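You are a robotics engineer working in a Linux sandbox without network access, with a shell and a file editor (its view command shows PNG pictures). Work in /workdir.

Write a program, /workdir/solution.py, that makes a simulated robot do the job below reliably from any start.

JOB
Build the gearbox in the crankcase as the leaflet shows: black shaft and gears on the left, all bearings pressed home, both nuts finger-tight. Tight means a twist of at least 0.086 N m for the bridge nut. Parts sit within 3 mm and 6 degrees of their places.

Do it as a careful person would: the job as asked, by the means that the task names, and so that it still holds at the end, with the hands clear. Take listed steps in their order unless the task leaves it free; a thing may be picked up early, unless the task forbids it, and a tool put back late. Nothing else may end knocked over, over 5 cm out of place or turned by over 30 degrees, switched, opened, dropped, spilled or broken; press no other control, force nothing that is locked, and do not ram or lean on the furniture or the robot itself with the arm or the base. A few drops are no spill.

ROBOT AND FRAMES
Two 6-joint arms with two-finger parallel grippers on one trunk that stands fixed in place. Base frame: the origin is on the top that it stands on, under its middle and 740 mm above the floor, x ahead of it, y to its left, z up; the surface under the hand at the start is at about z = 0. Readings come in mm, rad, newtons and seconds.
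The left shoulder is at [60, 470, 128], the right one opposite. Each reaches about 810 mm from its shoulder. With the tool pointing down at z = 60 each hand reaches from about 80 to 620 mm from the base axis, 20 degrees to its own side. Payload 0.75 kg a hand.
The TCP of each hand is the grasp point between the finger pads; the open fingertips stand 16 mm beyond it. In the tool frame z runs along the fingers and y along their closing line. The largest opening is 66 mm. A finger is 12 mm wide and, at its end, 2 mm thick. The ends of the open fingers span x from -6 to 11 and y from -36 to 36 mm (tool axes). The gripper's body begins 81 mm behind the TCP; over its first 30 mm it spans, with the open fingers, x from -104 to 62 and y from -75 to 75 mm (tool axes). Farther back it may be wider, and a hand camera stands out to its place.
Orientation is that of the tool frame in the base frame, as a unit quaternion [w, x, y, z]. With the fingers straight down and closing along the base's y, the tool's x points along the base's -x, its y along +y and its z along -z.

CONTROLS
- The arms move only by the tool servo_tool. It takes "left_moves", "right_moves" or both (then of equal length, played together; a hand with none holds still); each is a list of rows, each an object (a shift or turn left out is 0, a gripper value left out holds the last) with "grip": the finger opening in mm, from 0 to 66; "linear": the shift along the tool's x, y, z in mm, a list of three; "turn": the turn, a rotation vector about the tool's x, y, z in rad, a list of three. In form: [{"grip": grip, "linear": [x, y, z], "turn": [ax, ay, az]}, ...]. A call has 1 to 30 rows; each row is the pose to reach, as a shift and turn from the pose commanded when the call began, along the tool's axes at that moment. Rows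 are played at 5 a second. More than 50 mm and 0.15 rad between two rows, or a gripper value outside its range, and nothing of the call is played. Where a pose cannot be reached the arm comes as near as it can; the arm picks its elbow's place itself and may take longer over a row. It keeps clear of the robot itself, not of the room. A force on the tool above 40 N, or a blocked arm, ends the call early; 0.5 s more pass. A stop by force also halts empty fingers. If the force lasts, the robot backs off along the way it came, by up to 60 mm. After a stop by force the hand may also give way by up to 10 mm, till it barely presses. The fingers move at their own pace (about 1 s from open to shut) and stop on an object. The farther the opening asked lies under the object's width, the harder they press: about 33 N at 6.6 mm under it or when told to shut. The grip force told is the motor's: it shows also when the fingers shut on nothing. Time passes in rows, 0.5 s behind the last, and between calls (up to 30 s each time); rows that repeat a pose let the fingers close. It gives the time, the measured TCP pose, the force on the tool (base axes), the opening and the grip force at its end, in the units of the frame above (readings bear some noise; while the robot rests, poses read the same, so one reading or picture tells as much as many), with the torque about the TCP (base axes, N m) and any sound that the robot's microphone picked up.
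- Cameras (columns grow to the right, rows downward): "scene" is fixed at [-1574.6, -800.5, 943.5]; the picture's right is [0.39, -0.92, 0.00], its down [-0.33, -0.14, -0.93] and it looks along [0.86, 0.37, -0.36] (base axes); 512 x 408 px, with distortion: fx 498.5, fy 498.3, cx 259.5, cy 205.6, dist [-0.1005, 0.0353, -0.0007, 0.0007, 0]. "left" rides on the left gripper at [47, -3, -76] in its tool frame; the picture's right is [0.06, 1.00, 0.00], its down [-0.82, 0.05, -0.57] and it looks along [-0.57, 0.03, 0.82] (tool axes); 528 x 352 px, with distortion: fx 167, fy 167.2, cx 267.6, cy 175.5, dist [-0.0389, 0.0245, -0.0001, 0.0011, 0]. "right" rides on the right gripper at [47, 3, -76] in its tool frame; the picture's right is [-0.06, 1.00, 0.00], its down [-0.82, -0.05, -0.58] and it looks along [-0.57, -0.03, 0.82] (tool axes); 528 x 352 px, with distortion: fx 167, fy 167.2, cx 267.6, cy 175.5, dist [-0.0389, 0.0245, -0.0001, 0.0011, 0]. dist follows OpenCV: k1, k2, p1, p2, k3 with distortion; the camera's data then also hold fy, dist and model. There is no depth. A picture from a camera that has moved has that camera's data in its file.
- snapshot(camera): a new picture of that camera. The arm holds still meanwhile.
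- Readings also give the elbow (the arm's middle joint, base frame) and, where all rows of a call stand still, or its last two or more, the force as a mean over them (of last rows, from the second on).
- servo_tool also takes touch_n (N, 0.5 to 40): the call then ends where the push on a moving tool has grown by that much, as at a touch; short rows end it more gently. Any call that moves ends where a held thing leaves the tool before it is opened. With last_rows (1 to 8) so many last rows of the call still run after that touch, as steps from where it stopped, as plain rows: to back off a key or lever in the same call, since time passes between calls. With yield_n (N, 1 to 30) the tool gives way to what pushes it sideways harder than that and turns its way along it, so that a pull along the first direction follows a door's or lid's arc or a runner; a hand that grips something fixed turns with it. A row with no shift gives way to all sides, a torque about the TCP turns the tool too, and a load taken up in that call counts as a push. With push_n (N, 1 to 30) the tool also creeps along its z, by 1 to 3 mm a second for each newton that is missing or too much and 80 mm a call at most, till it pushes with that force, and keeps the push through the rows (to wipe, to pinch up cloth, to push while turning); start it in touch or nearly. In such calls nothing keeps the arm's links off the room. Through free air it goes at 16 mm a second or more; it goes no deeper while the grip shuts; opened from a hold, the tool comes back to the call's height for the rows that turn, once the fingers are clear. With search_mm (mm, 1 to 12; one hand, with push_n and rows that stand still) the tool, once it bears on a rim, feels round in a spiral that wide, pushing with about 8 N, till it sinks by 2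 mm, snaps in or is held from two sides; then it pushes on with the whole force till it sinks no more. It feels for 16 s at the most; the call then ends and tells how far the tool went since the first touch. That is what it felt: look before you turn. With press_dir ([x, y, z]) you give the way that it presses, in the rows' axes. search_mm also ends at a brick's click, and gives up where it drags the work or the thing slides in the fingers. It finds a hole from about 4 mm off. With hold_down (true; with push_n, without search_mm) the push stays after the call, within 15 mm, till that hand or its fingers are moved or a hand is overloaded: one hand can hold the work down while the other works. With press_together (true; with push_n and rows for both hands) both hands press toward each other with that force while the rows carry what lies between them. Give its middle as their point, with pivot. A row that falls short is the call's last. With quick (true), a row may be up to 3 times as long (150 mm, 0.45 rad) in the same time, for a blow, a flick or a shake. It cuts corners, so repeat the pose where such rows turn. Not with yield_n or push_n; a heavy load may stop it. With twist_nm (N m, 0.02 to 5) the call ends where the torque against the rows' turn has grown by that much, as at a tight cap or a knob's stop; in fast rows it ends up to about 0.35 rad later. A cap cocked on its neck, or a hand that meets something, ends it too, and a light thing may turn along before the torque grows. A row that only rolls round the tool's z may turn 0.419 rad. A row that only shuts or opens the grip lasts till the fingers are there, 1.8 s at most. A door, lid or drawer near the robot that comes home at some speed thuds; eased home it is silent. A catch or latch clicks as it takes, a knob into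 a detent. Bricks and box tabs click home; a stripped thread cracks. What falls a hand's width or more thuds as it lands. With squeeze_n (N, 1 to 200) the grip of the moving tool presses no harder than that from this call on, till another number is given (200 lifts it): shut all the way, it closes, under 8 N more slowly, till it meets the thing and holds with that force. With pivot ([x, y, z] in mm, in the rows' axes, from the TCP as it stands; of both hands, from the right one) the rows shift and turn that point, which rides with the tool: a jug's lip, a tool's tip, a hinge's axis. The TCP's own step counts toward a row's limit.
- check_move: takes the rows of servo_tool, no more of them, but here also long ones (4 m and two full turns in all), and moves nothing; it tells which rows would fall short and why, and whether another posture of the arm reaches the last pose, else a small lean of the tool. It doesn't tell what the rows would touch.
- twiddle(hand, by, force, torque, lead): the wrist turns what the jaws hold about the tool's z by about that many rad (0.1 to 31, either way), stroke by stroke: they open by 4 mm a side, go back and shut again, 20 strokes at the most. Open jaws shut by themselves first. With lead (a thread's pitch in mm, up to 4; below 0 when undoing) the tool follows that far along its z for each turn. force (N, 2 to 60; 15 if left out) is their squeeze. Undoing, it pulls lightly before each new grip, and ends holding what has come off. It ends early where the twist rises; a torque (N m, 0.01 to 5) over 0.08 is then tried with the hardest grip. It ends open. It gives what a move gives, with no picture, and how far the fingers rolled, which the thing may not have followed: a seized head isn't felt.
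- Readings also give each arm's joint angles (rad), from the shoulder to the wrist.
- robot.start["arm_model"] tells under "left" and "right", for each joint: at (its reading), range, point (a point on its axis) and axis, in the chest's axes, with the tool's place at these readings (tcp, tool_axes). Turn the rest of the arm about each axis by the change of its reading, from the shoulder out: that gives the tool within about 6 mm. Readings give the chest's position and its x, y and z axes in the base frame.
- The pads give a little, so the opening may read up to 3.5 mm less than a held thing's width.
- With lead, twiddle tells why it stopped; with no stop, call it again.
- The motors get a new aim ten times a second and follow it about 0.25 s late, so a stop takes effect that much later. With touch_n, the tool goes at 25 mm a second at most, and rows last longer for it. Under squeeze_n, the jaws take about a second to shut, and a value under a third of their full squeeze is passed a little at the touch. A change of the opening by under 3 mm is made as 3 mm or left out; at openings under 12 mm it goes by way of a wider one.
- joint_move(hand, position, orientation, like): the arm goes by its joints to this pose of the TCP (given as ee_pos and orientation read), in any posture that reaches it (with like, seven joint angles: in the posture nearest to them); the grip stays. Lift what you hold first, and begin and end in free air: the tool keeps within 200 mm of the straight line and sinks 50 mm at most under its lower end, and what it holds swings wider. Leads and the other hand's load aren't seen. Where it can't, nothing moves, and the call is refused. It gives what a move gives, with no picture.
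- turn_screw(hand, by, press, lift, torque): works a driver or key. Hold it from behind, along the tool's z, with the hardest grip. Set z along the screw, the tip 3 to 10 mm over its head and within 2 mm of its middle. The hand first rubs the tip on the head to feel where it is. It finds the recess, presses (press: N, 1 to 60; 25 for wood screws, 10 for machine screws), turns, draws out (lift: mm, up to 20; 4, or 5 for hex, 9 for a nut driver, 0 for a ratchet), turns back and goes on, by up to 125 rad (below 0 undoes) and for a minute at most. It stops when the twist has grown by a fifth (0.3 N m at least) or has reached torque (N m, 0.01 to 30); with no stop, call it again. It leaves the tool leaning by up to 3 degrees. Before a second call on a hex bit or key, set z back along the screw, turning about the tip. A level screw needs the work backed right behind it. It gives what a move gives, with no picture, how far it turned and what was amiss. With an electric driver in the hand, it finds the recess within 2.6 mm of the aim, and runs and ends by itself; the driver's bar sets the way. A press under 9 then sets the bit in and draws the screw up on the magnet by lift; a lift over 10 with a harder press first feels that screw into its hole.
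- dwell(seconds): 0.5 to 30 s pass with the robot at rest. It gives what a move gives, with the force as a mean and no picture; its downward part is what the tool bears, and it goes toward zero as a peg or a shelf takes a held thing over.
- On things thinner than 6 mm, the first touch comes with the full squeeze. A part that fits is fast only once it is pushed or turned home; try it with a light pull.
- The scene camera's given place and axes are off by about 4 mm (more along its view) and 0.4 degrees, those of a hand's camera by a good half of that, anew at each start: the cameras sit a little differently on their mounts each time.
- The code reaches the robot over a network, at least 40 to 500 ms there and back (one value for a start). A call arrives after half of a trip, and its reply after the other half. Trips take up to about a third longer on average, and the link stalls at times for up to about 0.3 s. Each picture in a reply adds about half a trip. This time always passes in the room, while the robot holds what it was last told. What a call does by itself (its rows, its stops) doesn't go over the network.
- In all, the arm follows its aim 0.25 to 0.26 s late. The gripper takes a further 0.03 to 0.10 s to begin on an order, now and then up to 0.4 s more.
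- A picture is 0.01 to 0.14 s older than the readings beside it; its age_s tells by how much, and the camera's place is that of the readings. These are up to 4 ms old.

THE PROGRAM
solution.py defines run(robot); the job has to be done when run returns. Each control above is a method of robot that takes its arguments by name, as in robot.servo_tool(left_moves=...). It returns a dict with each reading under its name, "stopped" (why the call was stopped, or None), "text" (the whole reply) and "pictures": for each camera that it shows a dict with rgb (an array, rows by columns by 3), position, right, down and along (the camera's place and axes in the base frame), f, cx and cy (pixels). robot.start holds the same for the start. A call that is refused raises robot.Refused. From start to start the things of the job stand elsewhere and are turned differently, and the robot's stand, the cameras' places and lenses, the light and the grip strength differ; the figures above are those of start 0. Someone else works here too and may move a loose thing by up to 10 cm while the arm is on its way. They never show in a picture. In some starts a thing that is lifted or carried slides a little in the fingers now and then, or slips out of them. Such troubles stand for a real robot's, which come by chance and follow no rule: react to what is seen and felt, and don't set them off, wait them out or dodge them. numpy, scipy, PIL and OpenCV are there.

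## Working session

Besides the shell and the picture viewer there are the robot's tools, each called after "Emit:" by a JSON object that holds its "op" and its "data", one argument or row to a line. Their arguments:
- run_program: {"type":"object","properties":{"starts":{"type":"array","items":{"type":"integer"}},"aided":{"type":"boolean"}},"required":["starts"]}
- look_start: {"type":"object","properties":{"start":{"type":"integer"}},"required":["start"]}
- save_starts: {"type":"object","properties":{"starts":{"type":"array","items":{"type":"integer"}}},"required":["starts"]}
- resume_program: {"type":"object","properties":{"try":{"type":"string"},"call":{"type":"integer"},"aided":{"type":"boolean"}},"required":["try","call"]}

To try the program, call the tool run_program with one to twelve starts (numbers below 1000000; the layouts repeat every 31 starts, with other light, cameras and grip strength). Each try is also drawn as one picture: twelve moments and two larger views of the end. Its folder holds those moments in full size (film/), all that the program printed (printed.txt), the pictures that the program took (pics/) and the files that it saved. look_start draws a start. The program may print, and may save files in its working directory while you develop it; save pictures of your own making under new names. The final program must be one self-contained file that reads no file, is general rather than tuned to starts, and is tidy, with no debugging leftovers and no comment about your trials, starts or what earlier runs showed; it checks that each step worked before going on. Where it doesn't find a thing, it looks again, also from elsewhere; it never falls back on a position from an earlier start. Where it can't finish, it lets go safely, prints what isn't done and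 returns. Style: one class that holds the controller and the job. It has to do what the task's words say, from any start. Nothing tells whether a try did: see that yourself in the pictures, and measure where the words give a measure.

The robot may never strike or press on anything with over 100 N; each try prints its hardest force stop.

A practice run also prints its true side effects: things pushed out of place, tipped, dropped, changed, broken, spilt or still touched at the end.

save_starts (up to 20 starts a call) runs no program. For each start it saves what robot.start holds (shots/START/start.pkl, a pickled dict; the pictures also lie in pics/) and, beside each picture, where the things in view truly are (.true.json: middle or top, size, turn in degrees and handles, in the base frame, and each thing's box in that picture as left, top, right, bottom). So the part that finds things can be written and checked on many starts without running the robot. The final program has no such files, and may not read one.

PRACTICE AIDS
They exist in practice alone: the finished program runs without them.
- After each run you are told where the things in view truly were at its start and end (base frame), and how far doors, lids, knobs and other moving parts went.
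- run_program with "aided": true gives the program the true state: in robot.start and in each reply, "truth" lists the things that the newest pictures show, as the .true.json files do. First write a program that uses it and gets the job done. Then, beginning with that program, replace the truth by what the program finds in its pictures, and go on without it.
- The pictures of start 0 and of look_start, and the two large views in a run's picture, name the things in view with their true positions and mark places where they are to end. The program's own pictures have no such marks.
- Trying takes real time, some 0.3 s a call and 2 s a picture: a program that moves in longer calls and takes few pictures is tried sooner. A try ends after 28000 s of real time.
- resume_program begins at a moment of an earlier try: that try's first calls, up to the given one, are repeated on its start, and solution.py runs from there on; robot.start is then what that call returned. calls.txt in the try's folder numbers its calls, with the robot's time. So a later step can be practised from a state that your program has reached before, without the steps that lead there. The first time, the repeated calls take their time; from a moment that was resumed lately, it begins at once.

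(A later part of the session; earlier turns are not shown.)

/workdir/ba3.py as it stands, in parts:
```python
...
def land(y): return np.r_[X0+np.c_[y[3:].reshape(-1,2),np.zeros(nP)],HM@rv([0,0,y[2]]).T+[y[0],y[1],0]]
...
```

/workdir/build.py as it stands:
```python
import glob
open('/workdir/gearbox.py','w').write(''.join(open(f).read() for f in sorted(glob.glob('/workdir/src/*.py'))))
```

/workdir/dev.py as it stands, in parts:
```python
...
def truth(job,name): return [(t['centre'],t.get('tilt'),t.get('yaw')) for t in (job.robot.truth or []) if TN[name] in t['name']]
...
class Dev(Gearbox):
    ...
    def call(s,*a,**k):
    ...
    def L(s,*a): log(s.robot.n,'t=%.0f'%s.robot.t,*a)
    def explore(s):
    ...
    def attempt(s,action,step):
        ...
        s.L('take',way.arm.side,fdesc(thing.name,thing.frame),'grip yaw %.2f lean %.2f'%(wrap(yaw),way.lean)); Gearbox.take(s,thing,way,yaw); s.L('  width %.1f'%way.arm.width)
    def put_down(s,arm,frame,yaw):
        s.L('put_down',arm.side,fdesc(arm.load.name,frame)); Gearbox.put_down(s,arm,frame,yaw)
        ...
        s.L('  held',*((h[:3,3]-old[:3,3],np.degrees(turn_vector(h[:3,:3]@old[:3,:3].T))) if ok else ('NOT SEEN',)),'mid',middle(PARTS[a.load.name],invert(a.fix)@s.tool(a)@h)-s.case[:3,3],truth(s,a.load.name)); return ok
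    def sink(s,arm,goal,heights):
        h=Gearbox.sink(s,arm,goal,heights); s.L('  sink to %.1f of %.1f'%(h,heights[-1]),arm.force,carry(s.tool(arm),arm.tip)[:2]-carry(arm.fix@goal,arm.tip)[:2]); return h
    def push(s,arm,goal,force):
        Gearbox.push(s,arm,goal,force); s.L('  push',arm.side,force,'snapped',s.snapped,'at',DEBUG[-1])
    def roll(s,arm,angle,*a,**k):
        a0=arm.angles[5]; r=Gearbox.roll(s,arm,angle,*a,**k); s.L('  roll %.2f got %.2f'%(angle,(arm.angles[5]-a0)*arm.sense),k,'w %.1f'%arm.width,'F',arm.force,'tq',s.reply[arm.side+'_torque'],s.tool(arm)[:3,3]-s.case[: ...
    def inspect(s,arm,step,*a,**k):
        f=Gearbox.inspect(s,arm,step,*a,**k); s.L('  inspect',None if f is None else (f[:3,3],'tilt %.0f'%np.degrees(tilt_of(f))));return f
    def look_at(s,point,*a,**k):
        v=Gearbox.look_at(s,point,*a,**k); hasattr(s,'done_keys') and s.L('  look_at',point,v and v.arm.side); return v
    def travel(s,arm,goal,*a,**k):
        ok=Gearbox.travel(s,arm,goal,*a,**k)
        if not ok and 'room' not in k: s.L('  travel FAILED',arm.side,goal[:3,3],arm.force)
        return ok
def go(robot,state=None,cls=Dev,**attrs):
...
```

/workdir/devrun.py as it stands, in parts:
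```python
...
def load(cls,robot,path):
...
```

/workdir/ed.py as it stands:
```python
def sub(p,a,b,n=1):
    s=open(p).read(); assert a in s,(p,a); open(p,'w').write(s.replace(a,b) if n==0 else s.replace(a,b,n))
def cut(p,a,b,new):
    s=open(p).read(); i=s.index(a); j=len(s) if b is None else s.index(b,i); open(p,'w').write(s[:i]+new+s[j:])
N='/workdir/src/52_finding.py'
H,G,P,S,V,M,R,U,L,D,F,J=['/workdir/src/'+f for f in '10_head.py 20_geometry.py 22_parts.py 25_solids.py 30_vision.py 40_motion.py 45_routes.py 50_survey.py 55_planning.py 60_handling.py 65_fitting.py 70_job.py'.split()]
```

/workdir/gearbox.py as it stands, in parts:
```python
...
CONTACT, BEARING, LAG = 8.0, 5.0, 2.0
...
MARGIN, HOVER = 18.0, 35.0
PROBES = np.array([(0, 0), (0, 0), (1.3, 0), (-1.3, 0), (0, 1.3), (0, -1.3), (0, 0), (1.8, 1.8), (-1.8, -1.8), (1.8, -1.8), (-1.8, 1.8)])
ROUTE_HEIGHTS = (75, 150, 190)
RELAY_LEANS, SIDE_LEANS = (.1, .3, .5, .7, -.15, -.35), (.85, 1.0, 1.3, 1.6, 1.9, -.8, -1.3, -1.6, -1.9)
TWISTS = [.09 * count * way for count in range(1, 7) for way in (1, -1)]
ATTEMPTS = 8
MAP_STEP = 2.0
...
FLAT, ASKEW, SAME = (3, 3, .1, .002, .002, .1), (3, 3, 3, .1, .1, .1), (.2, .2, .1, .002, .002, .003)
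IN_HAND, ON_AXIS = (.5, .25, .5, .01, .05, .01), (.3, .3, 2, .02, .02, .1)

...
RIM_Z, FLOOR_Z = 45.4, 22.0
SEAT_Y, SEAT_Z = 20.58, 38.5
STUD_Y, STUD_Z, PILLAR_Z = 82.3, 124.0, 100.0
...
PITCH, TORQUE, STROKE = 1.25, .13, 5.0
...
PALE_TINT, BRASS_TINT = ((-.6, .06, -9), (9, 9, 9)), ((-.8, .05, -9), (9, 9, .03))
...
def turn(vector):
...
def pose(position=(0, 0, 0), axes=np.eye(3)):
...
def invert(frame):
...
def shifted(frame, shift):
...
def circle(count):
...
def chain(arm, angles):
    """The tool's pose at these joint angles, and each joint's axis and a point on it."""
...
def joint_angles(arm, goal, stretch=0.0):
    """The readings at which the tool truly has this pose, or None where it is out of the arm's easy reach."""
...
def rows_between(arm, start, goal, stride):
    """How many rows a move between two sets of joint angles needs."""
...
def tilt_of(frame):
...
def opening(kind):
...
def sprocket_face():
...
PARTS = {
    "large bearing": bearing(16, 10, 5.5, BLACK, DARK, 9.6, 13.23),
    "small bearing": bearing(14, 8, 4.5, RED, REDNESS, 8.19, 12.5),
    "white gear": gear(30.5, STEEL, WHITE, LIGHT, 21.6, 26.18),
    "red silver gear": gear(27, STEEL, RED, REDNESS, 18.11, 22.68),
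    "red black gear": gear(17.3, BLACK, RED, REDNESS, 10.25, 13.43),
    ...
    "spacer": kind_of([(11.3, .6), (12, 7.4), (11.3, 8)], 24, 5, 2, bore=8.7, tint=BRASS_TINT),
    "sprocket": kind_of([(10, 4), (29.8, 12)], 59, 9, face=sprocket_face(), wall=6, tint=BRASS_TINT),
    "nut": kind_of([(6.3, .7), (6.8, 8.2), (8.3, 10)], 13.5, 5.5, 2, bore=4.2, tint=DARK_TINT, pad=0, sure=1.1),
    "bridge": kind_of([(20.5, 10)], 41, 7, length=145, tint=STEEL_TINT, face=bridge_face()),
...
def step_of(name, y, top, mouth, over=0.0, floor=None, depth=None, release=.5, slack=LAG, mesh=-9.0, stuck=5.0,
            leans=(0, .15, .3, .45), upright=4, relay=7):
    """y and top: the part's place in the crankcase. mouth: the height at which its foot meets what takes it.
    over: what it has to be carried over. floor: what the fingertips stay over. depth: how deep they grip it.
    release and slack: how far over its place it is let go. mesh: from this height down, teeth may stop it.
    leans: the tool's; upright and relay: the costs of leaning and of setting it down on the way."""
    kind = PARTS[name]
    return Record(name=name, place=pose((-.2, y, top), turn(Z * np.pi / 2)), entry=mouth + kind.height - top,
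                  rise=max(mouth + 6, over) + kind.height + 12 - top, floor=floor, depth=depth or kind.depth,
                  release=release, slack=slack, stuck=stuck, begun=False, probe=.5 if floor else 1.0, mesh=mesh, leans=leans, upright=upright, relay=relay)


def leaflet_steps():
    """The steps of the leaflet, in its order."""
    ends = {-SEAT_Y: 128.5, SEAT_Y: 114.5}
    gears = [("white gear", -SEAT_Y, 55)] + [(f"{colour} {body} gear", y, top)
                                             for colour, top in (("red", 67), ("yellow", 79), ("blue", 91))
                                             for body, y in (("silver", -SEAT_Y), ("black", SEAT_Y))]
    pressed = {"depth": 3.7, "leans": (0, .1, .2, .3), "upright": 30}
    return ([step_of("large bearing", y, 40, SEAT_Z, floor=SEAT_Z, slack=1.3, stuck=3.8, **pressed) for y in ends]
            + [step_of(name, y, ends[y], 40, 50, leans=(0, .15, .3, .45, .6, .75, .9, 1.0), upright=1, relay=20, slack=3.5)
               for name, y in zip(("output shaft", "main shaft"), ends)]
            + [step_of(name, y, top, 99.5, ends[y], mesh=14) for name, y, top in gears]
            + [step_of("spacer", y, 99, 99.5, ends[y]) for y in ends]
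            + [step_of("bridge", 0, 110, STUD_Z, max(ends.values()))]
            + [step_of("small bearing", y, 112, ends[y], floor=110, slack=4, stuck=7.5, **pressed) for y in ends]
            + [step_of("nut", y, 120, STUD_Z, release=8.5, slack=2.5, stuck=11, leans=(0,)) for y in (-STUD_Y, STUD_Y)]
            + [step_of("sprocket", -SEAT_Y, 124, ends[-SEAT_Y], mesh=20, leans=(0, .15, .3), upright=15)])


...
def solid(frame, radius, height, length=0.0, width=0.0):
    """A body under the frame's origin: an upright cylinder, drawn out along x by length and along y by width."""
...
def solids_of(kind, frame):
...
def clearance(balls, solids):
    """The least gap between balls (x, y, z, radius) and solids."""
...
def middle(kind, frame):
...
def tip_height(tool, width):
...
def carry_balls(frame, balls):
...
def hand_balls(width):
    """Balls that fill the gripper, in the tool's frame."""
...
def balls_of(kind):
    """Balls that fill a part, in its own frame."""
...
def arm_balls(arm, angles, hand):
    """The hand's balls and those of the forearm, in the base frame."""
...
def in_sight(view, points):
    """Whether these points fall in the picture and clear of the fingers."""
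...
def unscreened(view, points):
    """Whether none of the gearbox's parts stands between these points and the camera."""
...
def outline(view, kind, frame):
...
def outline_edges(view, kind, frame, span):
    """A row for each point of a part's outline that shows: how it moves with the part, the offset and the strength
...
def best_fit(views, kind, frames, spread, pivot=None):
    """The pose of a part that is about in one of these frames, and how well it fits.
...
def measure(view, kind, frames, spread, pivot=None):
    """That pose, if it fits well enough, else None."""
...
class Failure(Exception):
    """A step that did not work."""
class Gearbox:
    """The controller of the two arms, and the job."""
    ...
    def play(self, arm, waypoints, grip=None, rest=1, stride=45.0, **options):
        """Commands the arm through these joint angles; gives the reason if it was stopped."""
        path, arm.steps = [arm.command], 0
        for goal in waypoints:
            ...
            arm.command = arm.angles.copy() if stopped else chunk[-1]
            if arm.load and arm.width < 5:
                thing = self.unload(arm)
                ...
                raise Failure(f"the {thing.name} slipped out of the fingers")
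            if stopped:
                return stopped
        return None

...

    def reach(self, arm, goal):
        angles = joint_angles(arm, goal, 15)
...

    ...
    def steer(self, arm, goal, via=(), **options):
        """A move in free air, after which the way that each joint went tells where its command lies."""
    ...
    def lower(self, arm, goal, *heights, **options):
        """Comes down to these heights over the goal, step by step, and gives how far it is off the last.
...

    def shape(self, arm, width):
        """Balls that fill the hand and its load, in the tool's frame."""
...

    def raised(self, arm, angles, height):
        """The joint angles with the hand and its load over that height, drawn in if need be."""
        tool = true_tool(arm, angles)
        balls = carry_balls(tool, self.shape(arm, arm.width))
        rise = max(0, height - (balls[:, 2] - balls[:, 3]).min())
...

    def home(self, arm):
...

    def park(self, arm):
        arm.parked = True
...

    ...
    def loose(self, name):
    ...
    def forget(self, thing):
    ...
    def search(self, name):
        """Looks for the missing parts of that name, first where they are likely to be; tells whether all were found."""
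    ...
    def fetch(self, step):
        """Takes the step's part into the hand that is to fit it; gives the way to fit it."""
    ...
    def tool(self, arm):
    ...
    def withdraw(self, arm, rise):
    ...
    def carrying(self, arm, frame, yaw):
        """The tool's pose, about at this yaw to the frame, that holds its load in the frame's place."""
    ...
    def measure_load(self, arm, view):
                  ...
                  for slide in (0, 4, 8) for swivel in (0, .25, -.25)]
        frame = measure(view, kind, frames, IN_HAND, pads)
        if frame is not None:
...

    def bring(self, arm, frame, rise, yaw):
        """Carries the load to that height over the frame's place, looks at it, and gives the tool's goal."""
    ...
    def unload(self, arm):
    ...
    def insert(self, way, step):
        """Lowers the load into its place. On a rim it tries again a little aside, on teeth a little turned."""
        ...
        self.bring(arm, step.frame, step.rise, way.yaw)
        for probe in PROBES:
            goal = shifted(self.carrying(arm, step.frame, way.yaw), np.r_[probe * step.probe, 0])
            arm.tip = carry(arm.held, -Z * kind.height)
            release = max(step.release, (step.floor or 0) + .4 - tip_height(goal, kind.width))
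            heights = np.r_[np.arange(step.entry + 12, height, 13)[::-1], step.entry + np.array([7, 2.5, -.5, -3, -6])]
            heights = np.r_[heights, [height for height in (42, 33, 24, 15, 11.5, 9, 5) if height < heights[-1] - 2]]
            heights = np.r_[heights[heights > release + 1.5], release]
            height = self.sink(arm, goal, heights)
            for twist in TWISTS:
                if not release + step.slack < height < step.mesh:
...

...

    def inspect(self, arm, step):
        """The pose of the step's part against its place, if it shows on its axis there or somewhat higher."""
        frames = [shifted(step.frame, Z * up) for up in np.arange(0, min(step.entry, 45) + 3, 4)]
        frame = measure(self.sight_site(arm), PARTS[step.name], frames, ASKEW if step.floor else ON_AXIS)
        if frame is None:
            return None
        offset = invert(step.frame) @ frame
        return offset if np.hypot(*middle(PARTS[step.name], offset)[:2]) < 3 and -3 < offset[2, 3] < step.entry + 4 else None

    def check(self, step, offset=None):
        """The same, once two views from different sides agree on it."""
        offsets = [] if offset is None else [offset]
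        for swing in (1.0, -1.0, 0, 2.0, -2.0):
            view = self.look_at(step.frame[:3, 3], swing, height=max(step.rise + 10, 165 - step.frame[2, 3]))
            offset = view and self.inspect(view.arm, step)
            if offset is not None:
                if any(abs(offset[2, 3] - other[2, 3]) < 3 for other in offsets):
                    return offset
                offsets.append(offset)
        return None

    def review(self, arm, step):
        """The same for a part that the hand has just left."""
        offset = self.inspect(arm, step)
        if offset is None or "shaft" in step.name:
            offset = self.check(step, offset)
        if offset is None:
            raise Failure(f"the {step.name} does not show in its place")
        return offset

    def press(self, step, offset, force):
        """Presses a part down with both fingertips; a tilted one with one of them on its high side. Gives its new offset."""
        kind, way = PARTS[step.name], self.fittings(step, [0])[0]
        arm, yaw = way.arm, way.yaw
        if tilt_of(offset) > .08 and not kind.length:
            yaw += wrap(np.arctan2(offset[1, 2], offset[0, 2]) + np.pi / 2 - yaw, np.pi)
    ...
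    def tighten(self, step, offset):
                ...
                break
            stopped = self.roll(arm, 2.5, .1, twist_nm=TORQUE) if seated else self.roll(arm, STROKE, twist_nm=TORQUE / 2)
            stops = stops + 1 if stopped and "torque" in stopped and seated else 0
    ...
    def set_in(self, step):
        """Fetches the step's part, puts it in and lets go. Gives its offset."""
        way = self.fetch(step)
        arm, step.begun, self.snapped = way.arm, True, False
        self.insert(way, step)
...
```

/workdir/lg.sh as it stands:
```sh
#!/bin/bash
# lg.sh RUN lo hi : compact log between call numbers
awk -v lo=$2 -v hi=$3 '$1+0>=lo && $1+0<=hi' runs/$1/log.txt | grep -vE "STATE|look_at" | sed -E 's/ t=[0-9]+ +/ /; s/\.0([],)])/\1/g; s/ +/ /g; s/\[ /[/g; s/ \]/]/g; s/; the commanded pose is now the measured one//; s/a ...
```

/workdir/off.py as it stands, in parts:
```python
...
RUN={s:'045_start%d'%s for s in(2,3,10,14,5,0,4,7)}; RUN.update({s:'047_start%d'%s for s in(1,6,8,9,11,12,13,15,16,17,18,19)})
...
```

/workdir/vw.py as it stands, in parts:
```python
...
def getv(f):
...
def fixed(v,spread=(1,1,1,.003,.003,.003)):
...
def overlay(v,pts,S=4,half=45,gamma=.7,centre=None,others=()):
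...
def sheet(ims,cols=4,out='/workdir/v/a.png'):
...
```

```bash
cd /workdir
cat > t_insp.py <<'E'
from off import *
import re,collections
def cases(run):
    steps=leaflet_steps(); L=open(f'/workdir/runs/{run}/log.txt').read().split('\n'); k=0; pend=[]; out=[]
    for l in L:
        w=l.split()
        if len(w)>2 and w[2]=='inspect': pend.append(int(w[0]))
        if len(w)>2 and w[2] in('take','FAILURE'): pend=[]
        if len(w)>3 and w[2:4]==['OK','fit']:
            if not(run=='048_start4' and k>=3) and not(run=='048_start15' and k>=11): out+=[(n,k) for n in pend]
            pend=[]; k+=1
    return steps,out
def score(v,step):
    frames=[shifted(step.frame,Z*up) for up in np.arange(0,min(step.entry,45)+3,4)]
    f,sh=best_fit([v],PARTS[step.name],frames,ASKEW if step.floor else ON_AXIS); o=invert(step.frame)@f
    ok=np.hypot(*middle(PARTS[step.name],o)[:2])<3 and -3<o[2,3]<step.entry+4
    return sh*ok,o[2,3],np.degrees(tilt_of(o))
def one(run):
    steps,cs=cases(run); R=[]
    for n,k in cs:
        f=f'/workdir/runs/{run}/views/{n:04d}.pkl'
        if not os.path.exists(f): continue
        v=getv(f); fixed(v)
        for st in steps: st.frame=v.case@st.place
        R.append((steps[k].name,1,*score(v,steps[k]),run,n))
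        if k+1<len(steps):
            v.screens=np.r_[v.screens,solids_of(PARTS[steps[k].name],steps[k].frame)]
            if in_sight(v,steps[k+1].frame[:3,3]): R.append((steps[k+1].name,0,*score(v,steps[k+1]),run,n))
    return R
if __name__=='__main__':
    from multiprocessing import Pool
    with Pool(2) as p: R=sum(p.map(one,['048_start%d'%s for s in(0,2,4,7,9,11,12,13,15,16,17,19)]),[])
    pickle.dump(R,open('v/insp.pkl','wb'))
    for name in PARTS:
        P=np.array([r[2:5] for r in R if r[0]==name and r[1]]); Q=np.array([r[2:5] for r in R if r[0]==name and not r[1]])
        if len(P): print('%-18s true n=%2d'%(name,len(P)),np.sort(P[:,0])[:5],'med %.2f'%np.median(P[:,0]),'z',np.percentile(P[:,1],[0,50,100]).round(1),'| false n=%2d'%len(Q),np.sort(Q[:,0])[::-1][:4] if len(Q) else '')
E
python3 t_insp.py
```

```text
large bearing      true n=49 [0.85 0.88 0.92 0.92 0.92] med 1.19 z [-0.7  0.2  2.7] | false n=16 [0. 0. 0. 0.]
small bearing      true n=32 [0.62 0.65 0.69 0.69 0.73] med 1.00 z [-0.9  1.1  2.5] | false n=24 [0. 0. 0. 0.]
white gear         true n=10 [0.77 1.   1.   1.04 1.04] med 1.04 z [-0.5 -0.3  0.6] | false n=20 [0.46 0.33 0.26 0.26]
red silver gear    true n=10 [0.96 1.   1.   1.   1.  ] med 1.00 z [-0.7 -0.3  0.8] | false n=10 [0. 0. 0. 0.]
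red black gear     true n= 9 [0.81 0.85 0.85 0.85 0.85] med 0.85 z [-0.1  0.1  0.6] | false n=10 [0. 0. 0. 0.]
yellow silver gear true n= 9 [0.96 0.96 0.96 1.   1.  ] med 1.00 z [-0.   0.3  0.5] | false n= 9 [0. 0. 0. 0.]
yellow black gear  true n= 9 [0.88 0.88 0.88 0.88 0.92] med 0.92 z [-0.   0.2  0.5] | false n= 9 [0. 0. 0. 0.]
blue silver gear   true n= 9 [0.96 1.   1.   1.   1.  ] med 1.00 z [-0.1  0.2  0.3] | false n= 9 [0. 0. 0. 0.]
blue black gear    true n= 9 [1.   1.04 1.04 1.04 1.04] med 1.04 z [-0.   0.1  0.6] | false n= 9 [0. 0. 0. 0.]
spacer             true n=18 [0.46 0.52 0.52 0.55 0.56] med 0.61 z [0.2 0.5 2.4] | false n=14 [0.28 0.28 0.26 0.18]
sprocket           true n= 8 [0.76 0.78 0.84 0.85 0.86] med 0.85 z [0.2 1.2 1.7] | false n= 2 [0.04 0.03]
nut                true n=33 [0.59 0.67 0.68 0.77 0.81] med 0.94 z [-0.3  1.1  8.2] | false n=16 [0.06 0.06 0.06 0.05]
bridge             true n= 8 [0.74 0.76 0.79 0.79 0.81] med 0.80 z [0.1 0.2 0.9] | false n= 9 [0.31 0.29 0.24 0.23]
main shaft         true n=20 [0.61 0.66 0.67 0.68 0.71] med 0.79 z [-0.1  0.2  0.7] | false n=23 [0.62 0.36 0.36 0.34]
output shaft       true n=23 [0.   0.59 0.64 0.65 0.66] med 0.75 z [-3.3  0.   1.5] | false n=10 [0.33 0.28 0.28 0.26]
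```

```bash
cd /workdir && cat > t1.py <<'E'
from t_insp import *
R=pickle.load(open('v/insp.pkl','rb')); steps=leaflet_steps(); ims=[]
C=[r[5:] for r in sorted(R,key=lambda r:-r[2]) if r[0]=='main shaft' and not r[1]][:2]+[('048_start4',423),('048_start4',426)]
C+=[r[5:] for r in sorted(R,key=lambda r:r[2]) if r[0]=='main shaft' and r[1]][:2]
for i,(run,n) in enumerate(C):
    v=getv(f'runs/{run}/views/{n:04d}.pkl'); fixed(v); st=steps[3]; st.frame=v.case@st.place
    if i<2: v.screens=np.r_[v.screens,solids_of(PARTS['output shaft'],v.case@steps[2].place)]
    k=PARTS[st.name]; f,sh=best_fit([v],k,[shifted(st.frame,Z*up) for up in (0,4,8)],ON_AXIS); rows=outline_edges(v,k,f,1.5); P,_=outline(v,k,f)
    print(run,n,round(sh,2),len(rows),len(P),'filled %.2f'%rows[:,8].mean()); ims.append(overlay(v,P[in_sight(v,P)&unscreened(v,P)],S=3,half=50))
sheet(ims,3)
E
python3 t1.py
```

```text
048_start15 189 0.62 62 62 filled 0.76
048_start15 192 0.36 78 78 filled 0.44
048_start4 423 0.45 70 70 filled 0.50
048_start4 426 0.45 72 72 filled 0.47
048_start17 251 0.61 95 104 filled 0.93
048_start12 204 0.66 97 104 filled 0.99
```

View /workdir/v/a.png

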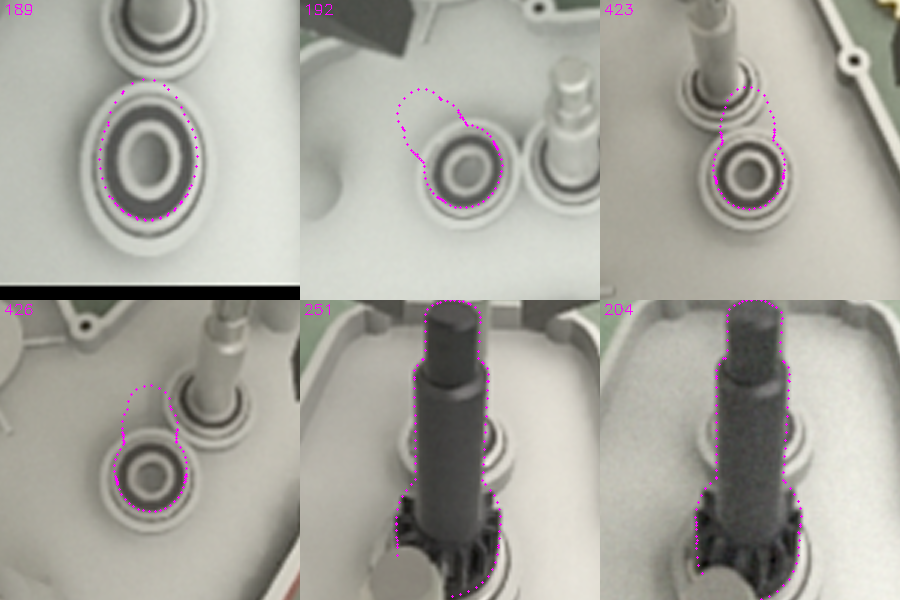

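```bash
cd /workdir && cat > slips.py <<'E'
import re,glob,sys,numpy as np
tot=0
for f in sorted(glob.glob('/workdir/runs/0[1-9]*/texts.txt')):
    if len(sys.argv)>1 and f.split('/')[3][:3]<sys.argv[1]: continue
    hold={}
    for b in open(f).read().split('### ')[1:]:
        n=int(b.split()[0]); h=b.split('\n')[0]
        if 'servo_tool' not in h: continue
        side='right' if 'right' in h else 'left'
        g=lambda k:eval(re.search(k+r': (.*)',b)[1])
        try: w,F,p,t=g(side+'_gripper_width'),g(side+'_grasp_force'),np.array(g(side+'_ee_pos')),g(r' t')
        except Exception: continue
        H=hold.get(side)
        if 'squeeze_n' in h:
            if w>5 and p[2]<100: hold[side]=(n,t,w,p,t); tot+=1
            else: hold.pop(side,0)
        elif H:
            if w<H[2]-4 or 'left the tool' in b:
                print(f.split('/')[3],n,'calls after grip',n-H[0],'dt %.1f..%.1f'%(H[4]-H[1],t-H[1]),'w %.0f->%.0f'%(H[2],w),'moved',(p-H[3]).round(),re.findall(r'stopped in row \d+',b),h[h.index('{'):],re.findall('heard.*',b)); hold.pop(side)
            elif w>H[2]+2.5: hold.pop(side)
            else: hold[side]=H[:4]+(t,)
print(tot,'picks')
E
python3 slips.py
```

```text
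044_start10 92 calls after grip 1 dt 0.0..2.1 w 31->0 moved [ 1.  0. 34.] ['stopped in row 5'] {'left_moves': 5}  []
044_start10 670 calls after grip 48 dt 53.3..119.2 w 13->0 moved [-57. 177. 125.] [] {'right_moves': 4}  []
044_start2 269 calls after grip 1 dt 0.0..2.0 w 34->0 moved [-2. -0. 35.] ['stopped in row 5'] {'left_moves': 5}  []
045_start0 439 calls after grip 2 dt 1.8..3.9 w 48->0 moved [ -5.  18. 151.] ['stopped in row 4'] {'left_moves': 13}  []
045_start2 317 calls after grip 1 dt 0.0..1.8 w 33->27 moved [ 0. -1. 35.] [] {'left_moves': 6}  []
048_start0 117 calls after grip 2 dt 1.6..6.4 w 31->0 moved [ -24. -243.   52.] ['stopped in row 21'] {'left_moves': 22}  []
048_start11 627 calls after grip 8 dt 10.8..11.8 w 11->6 moved [-86. 299. 116.] [] {'right_moves': 2}  []
048_start12 993 calls after grip 176 dt 277.9..279.6 w 58->54 moved [125. 102. 117.] [] {'left_moves': 4}  []
048_start15 456 calls after grip 8 dt 11.9..13.1 w 22->11 moved [-233. -267.  116.] [] {'left_moves': 3}  []
048_start17 720 calls after grip 3 dt 6.7..8.3 w 11->0 moved [-72. 467.  35.] ['stopped in row 6'] {'right_moves': 7}  []
048_start2 182 calls after grip 1 dt 0.0..1.6 w 16->11 moved [-2.  0. 34.] [] {'left_moves': 5}  []
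048_start4 416 calls after grip 1 dt 0.0..2.4 w 16->0 moved [ 1. -2. 35.] ['stopped in row 6'] {'left_moves': 6}  []
048_start9 161 calls after grip 1 dt 0.0..2.5 w 31->0 moved [-0. -1. 33.] ['stopped in row 6'] {'left_moves': 6}  []
418 picks
```

```bash
cd /workdir && cp -r src src_v4 && python3 - <<'E'
from ed import *
# seat axis, probes
sub(P,"pose((-.2, y, top)","pose((SEAT_X, y, top)")
sub(H,"SEAT_Y, SEAT_Z = 20.58, 38.5","SEAT_X, SEAT_Y, SEAT_Z = .25, 20.58, 38.5")
cut(H,"PROBES =","ROUTE_HEIGHTS",'''PROBES = [(0, 0), (0, 0), (1, 0), (-1, 0), (0, 1), (0, -1), (2, 0), (-2, 0), (1.2, 1.2), (-1.2, -1.2), (1.2, -1.2), (-1.2, 1.2)]
''')
sub(H,"ATTEMPTS = 8","SPLINES = np.array([14.5, 13.2, 12, 10.8])\nATTEMPTS = 8")
sub(H,"IN_HAND, ON_AXIS = (.5, .25, .5, .01, .05, .01), (.3, .3, 2, .02, .02, .1)",
 "IN_HAND, SHAFT_IN_HAND = (.5, .25, .5, .01, .05, .01), (.5, .25, .5, .01, .013, .01)\nON_AXIS, COCKED = (.3, .3, 2, .02, .02, .1), (.6, .6, 2, .04, .04, .1)")
sub(P,"leans=(0, .15, .3, .45), upright=4, relay=7):","leans=(0, .15, .3, .45), upright=4, relay=7, probe=1.3):")
sub(P,"probe=.5 if floor else 1.0,","probe=probe,")
sub(P,'''"upright": 30}''','''"upright": 30, "probe": .65}''')
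sub(P,"relay=20, slack=3.5)","relay=20, slack=3.5,\n                       probe=1.7)")
sub(P,"mesh=20, leans=(0, .15, .3), upright=15)","leans=(0,), probe=.8)")
sub(P,"face=sprocket_face(), wall=6, tint=BRASS_TINT)","face=sprocket_face(), wall=6, tint=BRASS_TINT, pad=1)")
sub(P,"13.5, 5.5, 2, bore=4.2","13.5, 5, 2, bore=4.2")
# slips
cut(M,"            if arm.load and arm.width < 5:","            if stopped:\n                return stopped\n        return None",'''            if arm.load and arm.width < PARTS[arm.load.name].width - 5:
                raise Failure(f"the {self.lose(arm).name} slipped in the fingers")
''')
cut(M,"    def roll(","    def reach(",'''    def roll(self, arm, *angles, pace=.4, **options):
        """Turns the hand about its own axis to one angle after the other; gives the reason if it was stopped."""
        rows = [{"turn": [0, 0, part]} for start, end in zip((0, *angles), angles)
                for part in np.linspace(start, end, 2 + int(abs(end - start) / pace))[1:].tolist()]
        stopped = self.call("servo_tool", **{arm.side + "_moves": rows + rows[-1:]}, **options)
        arm.command = arm.angles.copy() if stopped else arm.command + np.eye(6)[5] * angles[-1] * arm.sense
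        return stopped

''')
sub(F,"self.roll(arm, 2.5, .1, twist_nm=TORQUE)","self.roll(arm, 2.5, pace=.1, twist_nm=TORQUE)")
sub(D,"    def put_down(",'''    def lose(self, arm):
        """After a slip: gives up the load. What the fingers have caught again is first lowered till it rests."""
        thing = self.unload(arm)
        self.forget(thing)
        if arm.width > 3:
            arm.fix, tool = pose(), self.tool(arm)
            sunk = self.sink(arm, tool, -np.arange(3, min(40, tip_height(tool, arm.width)), 3))
            self.play(arm, [], grip=opening(PARTS[thing.name]), rest=2)
            self.withdraw(arm, 30 - sunk)
        return thing

    def put_down(''')
cut(D,"    def sink(","    def push(",'''    def sink(self, arm, goal, heights, turning=()):
        """Comes down through these heights over the goal till something is in the way; gives the height reached.

        At the heights for turning, the hand turns to and fro, so that splines find each other."""
        height = lag = 0
        for height in heights:
            for _ in range(3):
                lag = self.lower(arm, arm.fix @ goal, height)[2]
                if lag < LAG or arm.force[2] > BEARING:
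                    break
            if height in turning:
                before = self.tool(arm)[2, 3]
                self.roll(arm, .6, -.6, 0, pace=.11)
                lag += self.tool(arm)[2, 3] - before
            if lag > LAG:
                break
        return height + lag

''')
sub(D,"frame = measure(view, kind, frames, IN_HAND, pads)",'frame = measure(view, kind, frames, SHAFT_IN_HAND if "shaft" in arm.load.name else IN_HAND, pads)')
sub(F,"""        for probe in PROBES:
            goal = shifted(self.carrying(arm, step.frame, way.yaw), np.r_[probe * step.probe, 0])
""","""        splines = SPLINES if step.name == "sprocket" else []
        for x, y in PROBES:
            goal = self.carrying(arm, step.frame, way.yaw)
            goal = shifted(goal, (x * np.cross(goal[:3, 1], Z) + y * goal[:3, 1]) * (step.probe, step.probe, 0))
""")
sub(F,"""step.entry + np.array([7, 2.5, -.5, -3, -6])]
""","""step.entry + np.array([7, 2.5, -.5])]
            heights = np.r_[heights, splines if len(splines) else (step.entry - 3, step.entry - 6)]
""")
sub(F,"height = self.sink(arm, goal, heights)\n","height = self.sink(arm, goal, heights, splines)\n")
# inspection
cut(F,"    def inspect(","    def press(",'''    def inspect(self, arm, step):
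        """The pose of the step's part against its place, if it shows on its axis there or has stuck somewhat higher."""
        kind, view = PARTS[step.name], self.sight_site(arm)
        level = [shifted(step.frame, Z * up) for up in np.arange(0, min(step.entry, 45) + 3, 4)]
        frame = measure(view, kind, level, ASKEW if step.floor else ON_AXIS)
        if frame is None and "shaft" not in step.name:
            cocked = [frame @ pose(axes=turn(.3 * axis)) for frame in level[1:] for axis in circle(6)]
            frame = measure(view, kind, cocked, COCKED)
        if frame is None:
            return None
        offset = invert(step.frame) @ frame
        return offset if np.hypot(*middle(kind, offset)[:2]) < 3 and -3 < offset[2, 3] < step.entry + 4 else None

    def check(self, step):
        """The same, once two views from different sides agree on it. Shafts are looked at slantwise."""
        offsets, height = [], max(step.rise + 10, 165 - step.frame[2, 3])
        for swing in (.9, -.9, 0, 2.0, -2.0):
            view = self.look_at(step.frame[:3, 3], swing, height=height, lean=.35 * ("shaft" in step.name))
            offset = view and self.inspect(view.arm, step)
            if offset is not None:
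                if any(abs(offset[2, 3] - other[2, 3]) < 3 for other in offsets):
                    return offset
                offsets.append(offset)
        return None

    def review(self, arm, step):
        """The same for a part that the hand has just left; one view will do if it shows the part home."""
        offset = None if "shaft" in step.name else self.inspect(arm, step)
        if offset is None or not (PARTS[step.name].rings or offset[2, 3] < 1.5):
            offset = self.check(step)
        if offset is None:
            raise Failure(f"the {step.name} does not show in its place")
        return offset

''')
sub(F,"""        way = self.fetch(step)
""","""        step.begun = False
        way = self.fetch(step)
""")
# routes
cut(R,"    def shape(","    def raised(",'''    def shape(self, arm, grip=None):
        """Balls that fill the hand and its load, in the tool's frame, while the fingers move to that opening."""
        if arm.load:
            return np.r_[hand_balls(arm.width), carry_balls(arm.held, balls_of(PARTS[arm.load.name]))]
        grip = arm.width if grip is None else grip
        return np.vstack([hand_balls(width) for width in np.linspace(grip, arm.width, 1 + int((abs(grip - arm.width) + 17) / 20))])

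''')
sub(R,"self.shape(arm, arm.width))","self.shape(arm))")
cut(R,"    def travel(","    def park(",'''    def route(self, arm, angles, gap, heights):
        """The stops of the lowest way to these joint angles that keeps its margin, which is less next to its ends."""
        def spare(via):
            stops = [arm.angles, *via, angles]
            path = np.vstack([np.linspace(a, b, 2 + rows_between(arm, a, b, 18)) for a, b in zip(stops, stops[1:])])
            gaps, places = np.array([gap(posture) for posture in path]), np.array([chain(arm, at)[0][:2, 3] for at in path])
            margins = [gaps[end] - 2 + .15 * np.linalg.norm(places - places[end], axis=1) for end in (0, -1)]
            return (gaps - np.minimum(MARGIN, np.min(margins, 0))).min()

        routes = []
        for height in heights:
            up, over = self.raised(arm, arm.angles, height), self.raised(arm, angles, height)
            routes += [[], [up], [over]] * (len(heights) > 1) + [[up, over]]
        routes.append([up, joint_angles(arm, self.home(arm)), over])
        via = next((route for route in routes if spare(route) > 0), None)
        return [stop for stop in (max(routes, key=spare) if via is None else via) for _ in range(2)]

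    def travel(self, arm, goal, grip=None, room=-np.inf):
        """Goes to a pose if it has that room, by a high way if the low one proves blocked; tells whether it did."""
        angles, shape = joint_angles(arm, goal), self.shape(arm, grip)
        solids = np.r_[self.solids(), [solid(pose(), 3000, 100)]]

        def gap(posture):
            return clearance(arm_balls(arm, posture, shape), solids)

        if angles is None or gap(angles) < room:
            return False
        for other in self.arms:
            if other is not arm and not other.parked:
                self.park(other)
        arm.parked = False
        return any(not self.steer(arm, goal, via=self.route(arm, angles, gap, heights), rest=3, grip=grip)
                   for heights in (ROUTE_HEIGHTS, ROUTE_HEIGHTS[-1:]))

''')
sub(R,"            routes += [[], [up], [over]] * (len(heights) > 1) + [[up, over]]","            routes += [[up], [over], [up, over]] if len(heights) > 1 else [[up, over]]")
sub(R,"        routes = []\n","        routes = [[]] if len(heights) > 1 else []\n")
sub('dev.py',"def sink(s,arm,goal,heights):\n        h=Gearbox.sink(s,arm,goal,heights); s.L('  sink to %.1f of %.1f'%(h,heights[-1])","def sink(s,arm,goal,heights,*a):\n        h=Gearbox.sink(s,arm,goal,heights,*a); s.L('  sink to %.1f of %.1f'%(h,heights[-1] if len(heights) else 0)")
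E
python3 build.py; cat > t1.py <<'E'
from t_insp import *
steps=leaflet_steps()
class J(Gearbox):
    def __init__(s): pass
    def sight_site(s,a): return s.v
j=J()
for run,ns,k in(('048_start15',(481,484,487,490,494),11),('048_start9',(853,856,859,862,865,869),18),('048_start7',(506,516,519,522),12)):
  for n in ns:
    j.v=v=getv(f'runs/{run}/views/{n:04d}.pkl'); fixed(v); st=steps[k]; st.frame=v.case@st.place; t=time.time(); o=j.inspect(None,st)
    print(run,n,None if o is None else (o[:3,3],round(np.degrees(tilt_of(o)))),round(time.time()-t,1))
E
python3 t1.py
```

```text
048_start15 481 (array([1.38, 0.4 , 8.77]), 17) 0.2
048_start15 484 None 0.2
048_start15 487 None 0.2
048_start15 490 (array([ 0.9 , -0.04, 11.12]), 1) 0.0
048_start15 494 (array([ 1.62, -0.44,  2.21]), 17) 0.2
048_start9 853 None 0.7
048_start9 856 (array([-1.99,  0.05,  3.58]), 19) 0.7
048_start9 859 None 0.7
048_start9 862 (array([-1.87, -0.19,  3.44]), 15) 0.7
048_start9 865 None 0.7
048_start9 869 None 0.8
048_start7 506 (array([0.02, 0.  , 0.64]), 0) 0.0
048_start7 516 (array([0.03, 0.01, 0.39]), 0) 0.0
048_start7 519 (array([0.02, 0.04, 0.08]), 0) 0.0
048_start7 522 (array([ 0.  , -0.01,  0.79]), 0) 0.0
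```

```bash
cd /workdir && cat > drop.py <<'E'
"""dev only: builds the first steps, then drops parts on their way and photographs where they land."""
from dev import *
class Dropped(Exception): pass
class Drop(Dev):
    armed=None; first=6
    def call(s,control,**k):
        if s.armed and control=='servo_tool':
            arm=s.armed; key=arm.side+'_moves'
            if key in k:
                s.armed=None; rows=k[key]; i=s.rng.integers(int(len(rows)*.35),len(rows)-2)
                k[key]=rows[:i]+[dict(r,grip=float(min(66,arm.width+8))) for r in rows[i:i+2]]
                Dev.call(s,control,**k); arm.command=arm.angles.copy(); raise Dropped(i,len(rows))
        return Dev.call(s,control,**k)
    def build(s):
        s.rng=np.random.default_rng(int(os.getcwd().split('start')[-1])); steps=leaflet_steps(); s.explore()
        for step in steps: step.frame=s.case@step.place
        for name in dict.fromkeys(st.name for st in steps): s.search(name)
        for step in steps[:s.first]:
            if not s.attempt(s.fit,step): return steps
        s.search=lambda name: True
        rest=steps[s.first:]; order=sorted(range(len(rest)),key=lambda i:PARTS[rest[i].name].radius+PARTS[rest[i].name].length)
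        for step in [rest[i] for i in order]:
            if not s.loose(step.name): continue
            try:
                way=s.fetch(step); arm=way.arm; s.armed=arm; s.bring(arm,step.frame,step.rise,way.yaw)
            except Failure as f:
                s.armed=None; s.L('FAILURE',f)
                for a in s.arms:
                    if a.load: s.forget(s.unload(a))
                continue
            except Dropped as d:
                thing=s.unload(arm); s.forget(thing); p=middle(PARTS[step.name],thing.frame); n0=s.robot.n
                for swing in (.8,-.8,2.2,-2.2,0): s.look_at(p*(1,1,0)+Z*20,swing,height=165)
                s.L('DROP',step.name,'|',n0,d.args,'at',p-s.case[:3,3],'case',s.case[:2,3],truth(s,step.name))
        del s.search
        return []
E
cat > solution.py <<'E'
import sys,os; sys.path.insert(0,'/workdir')
from drop import *
def run(robot):
    n=int(os.getcwd().split('start')[-1])
    if n in (1,6,8,18): go(robot,cls=Drop,first={1:4,6:6,8:9,18:11}[n],cap=1800)
    else: go(robot,cap=1800)
E
```

```text
(no output)
```

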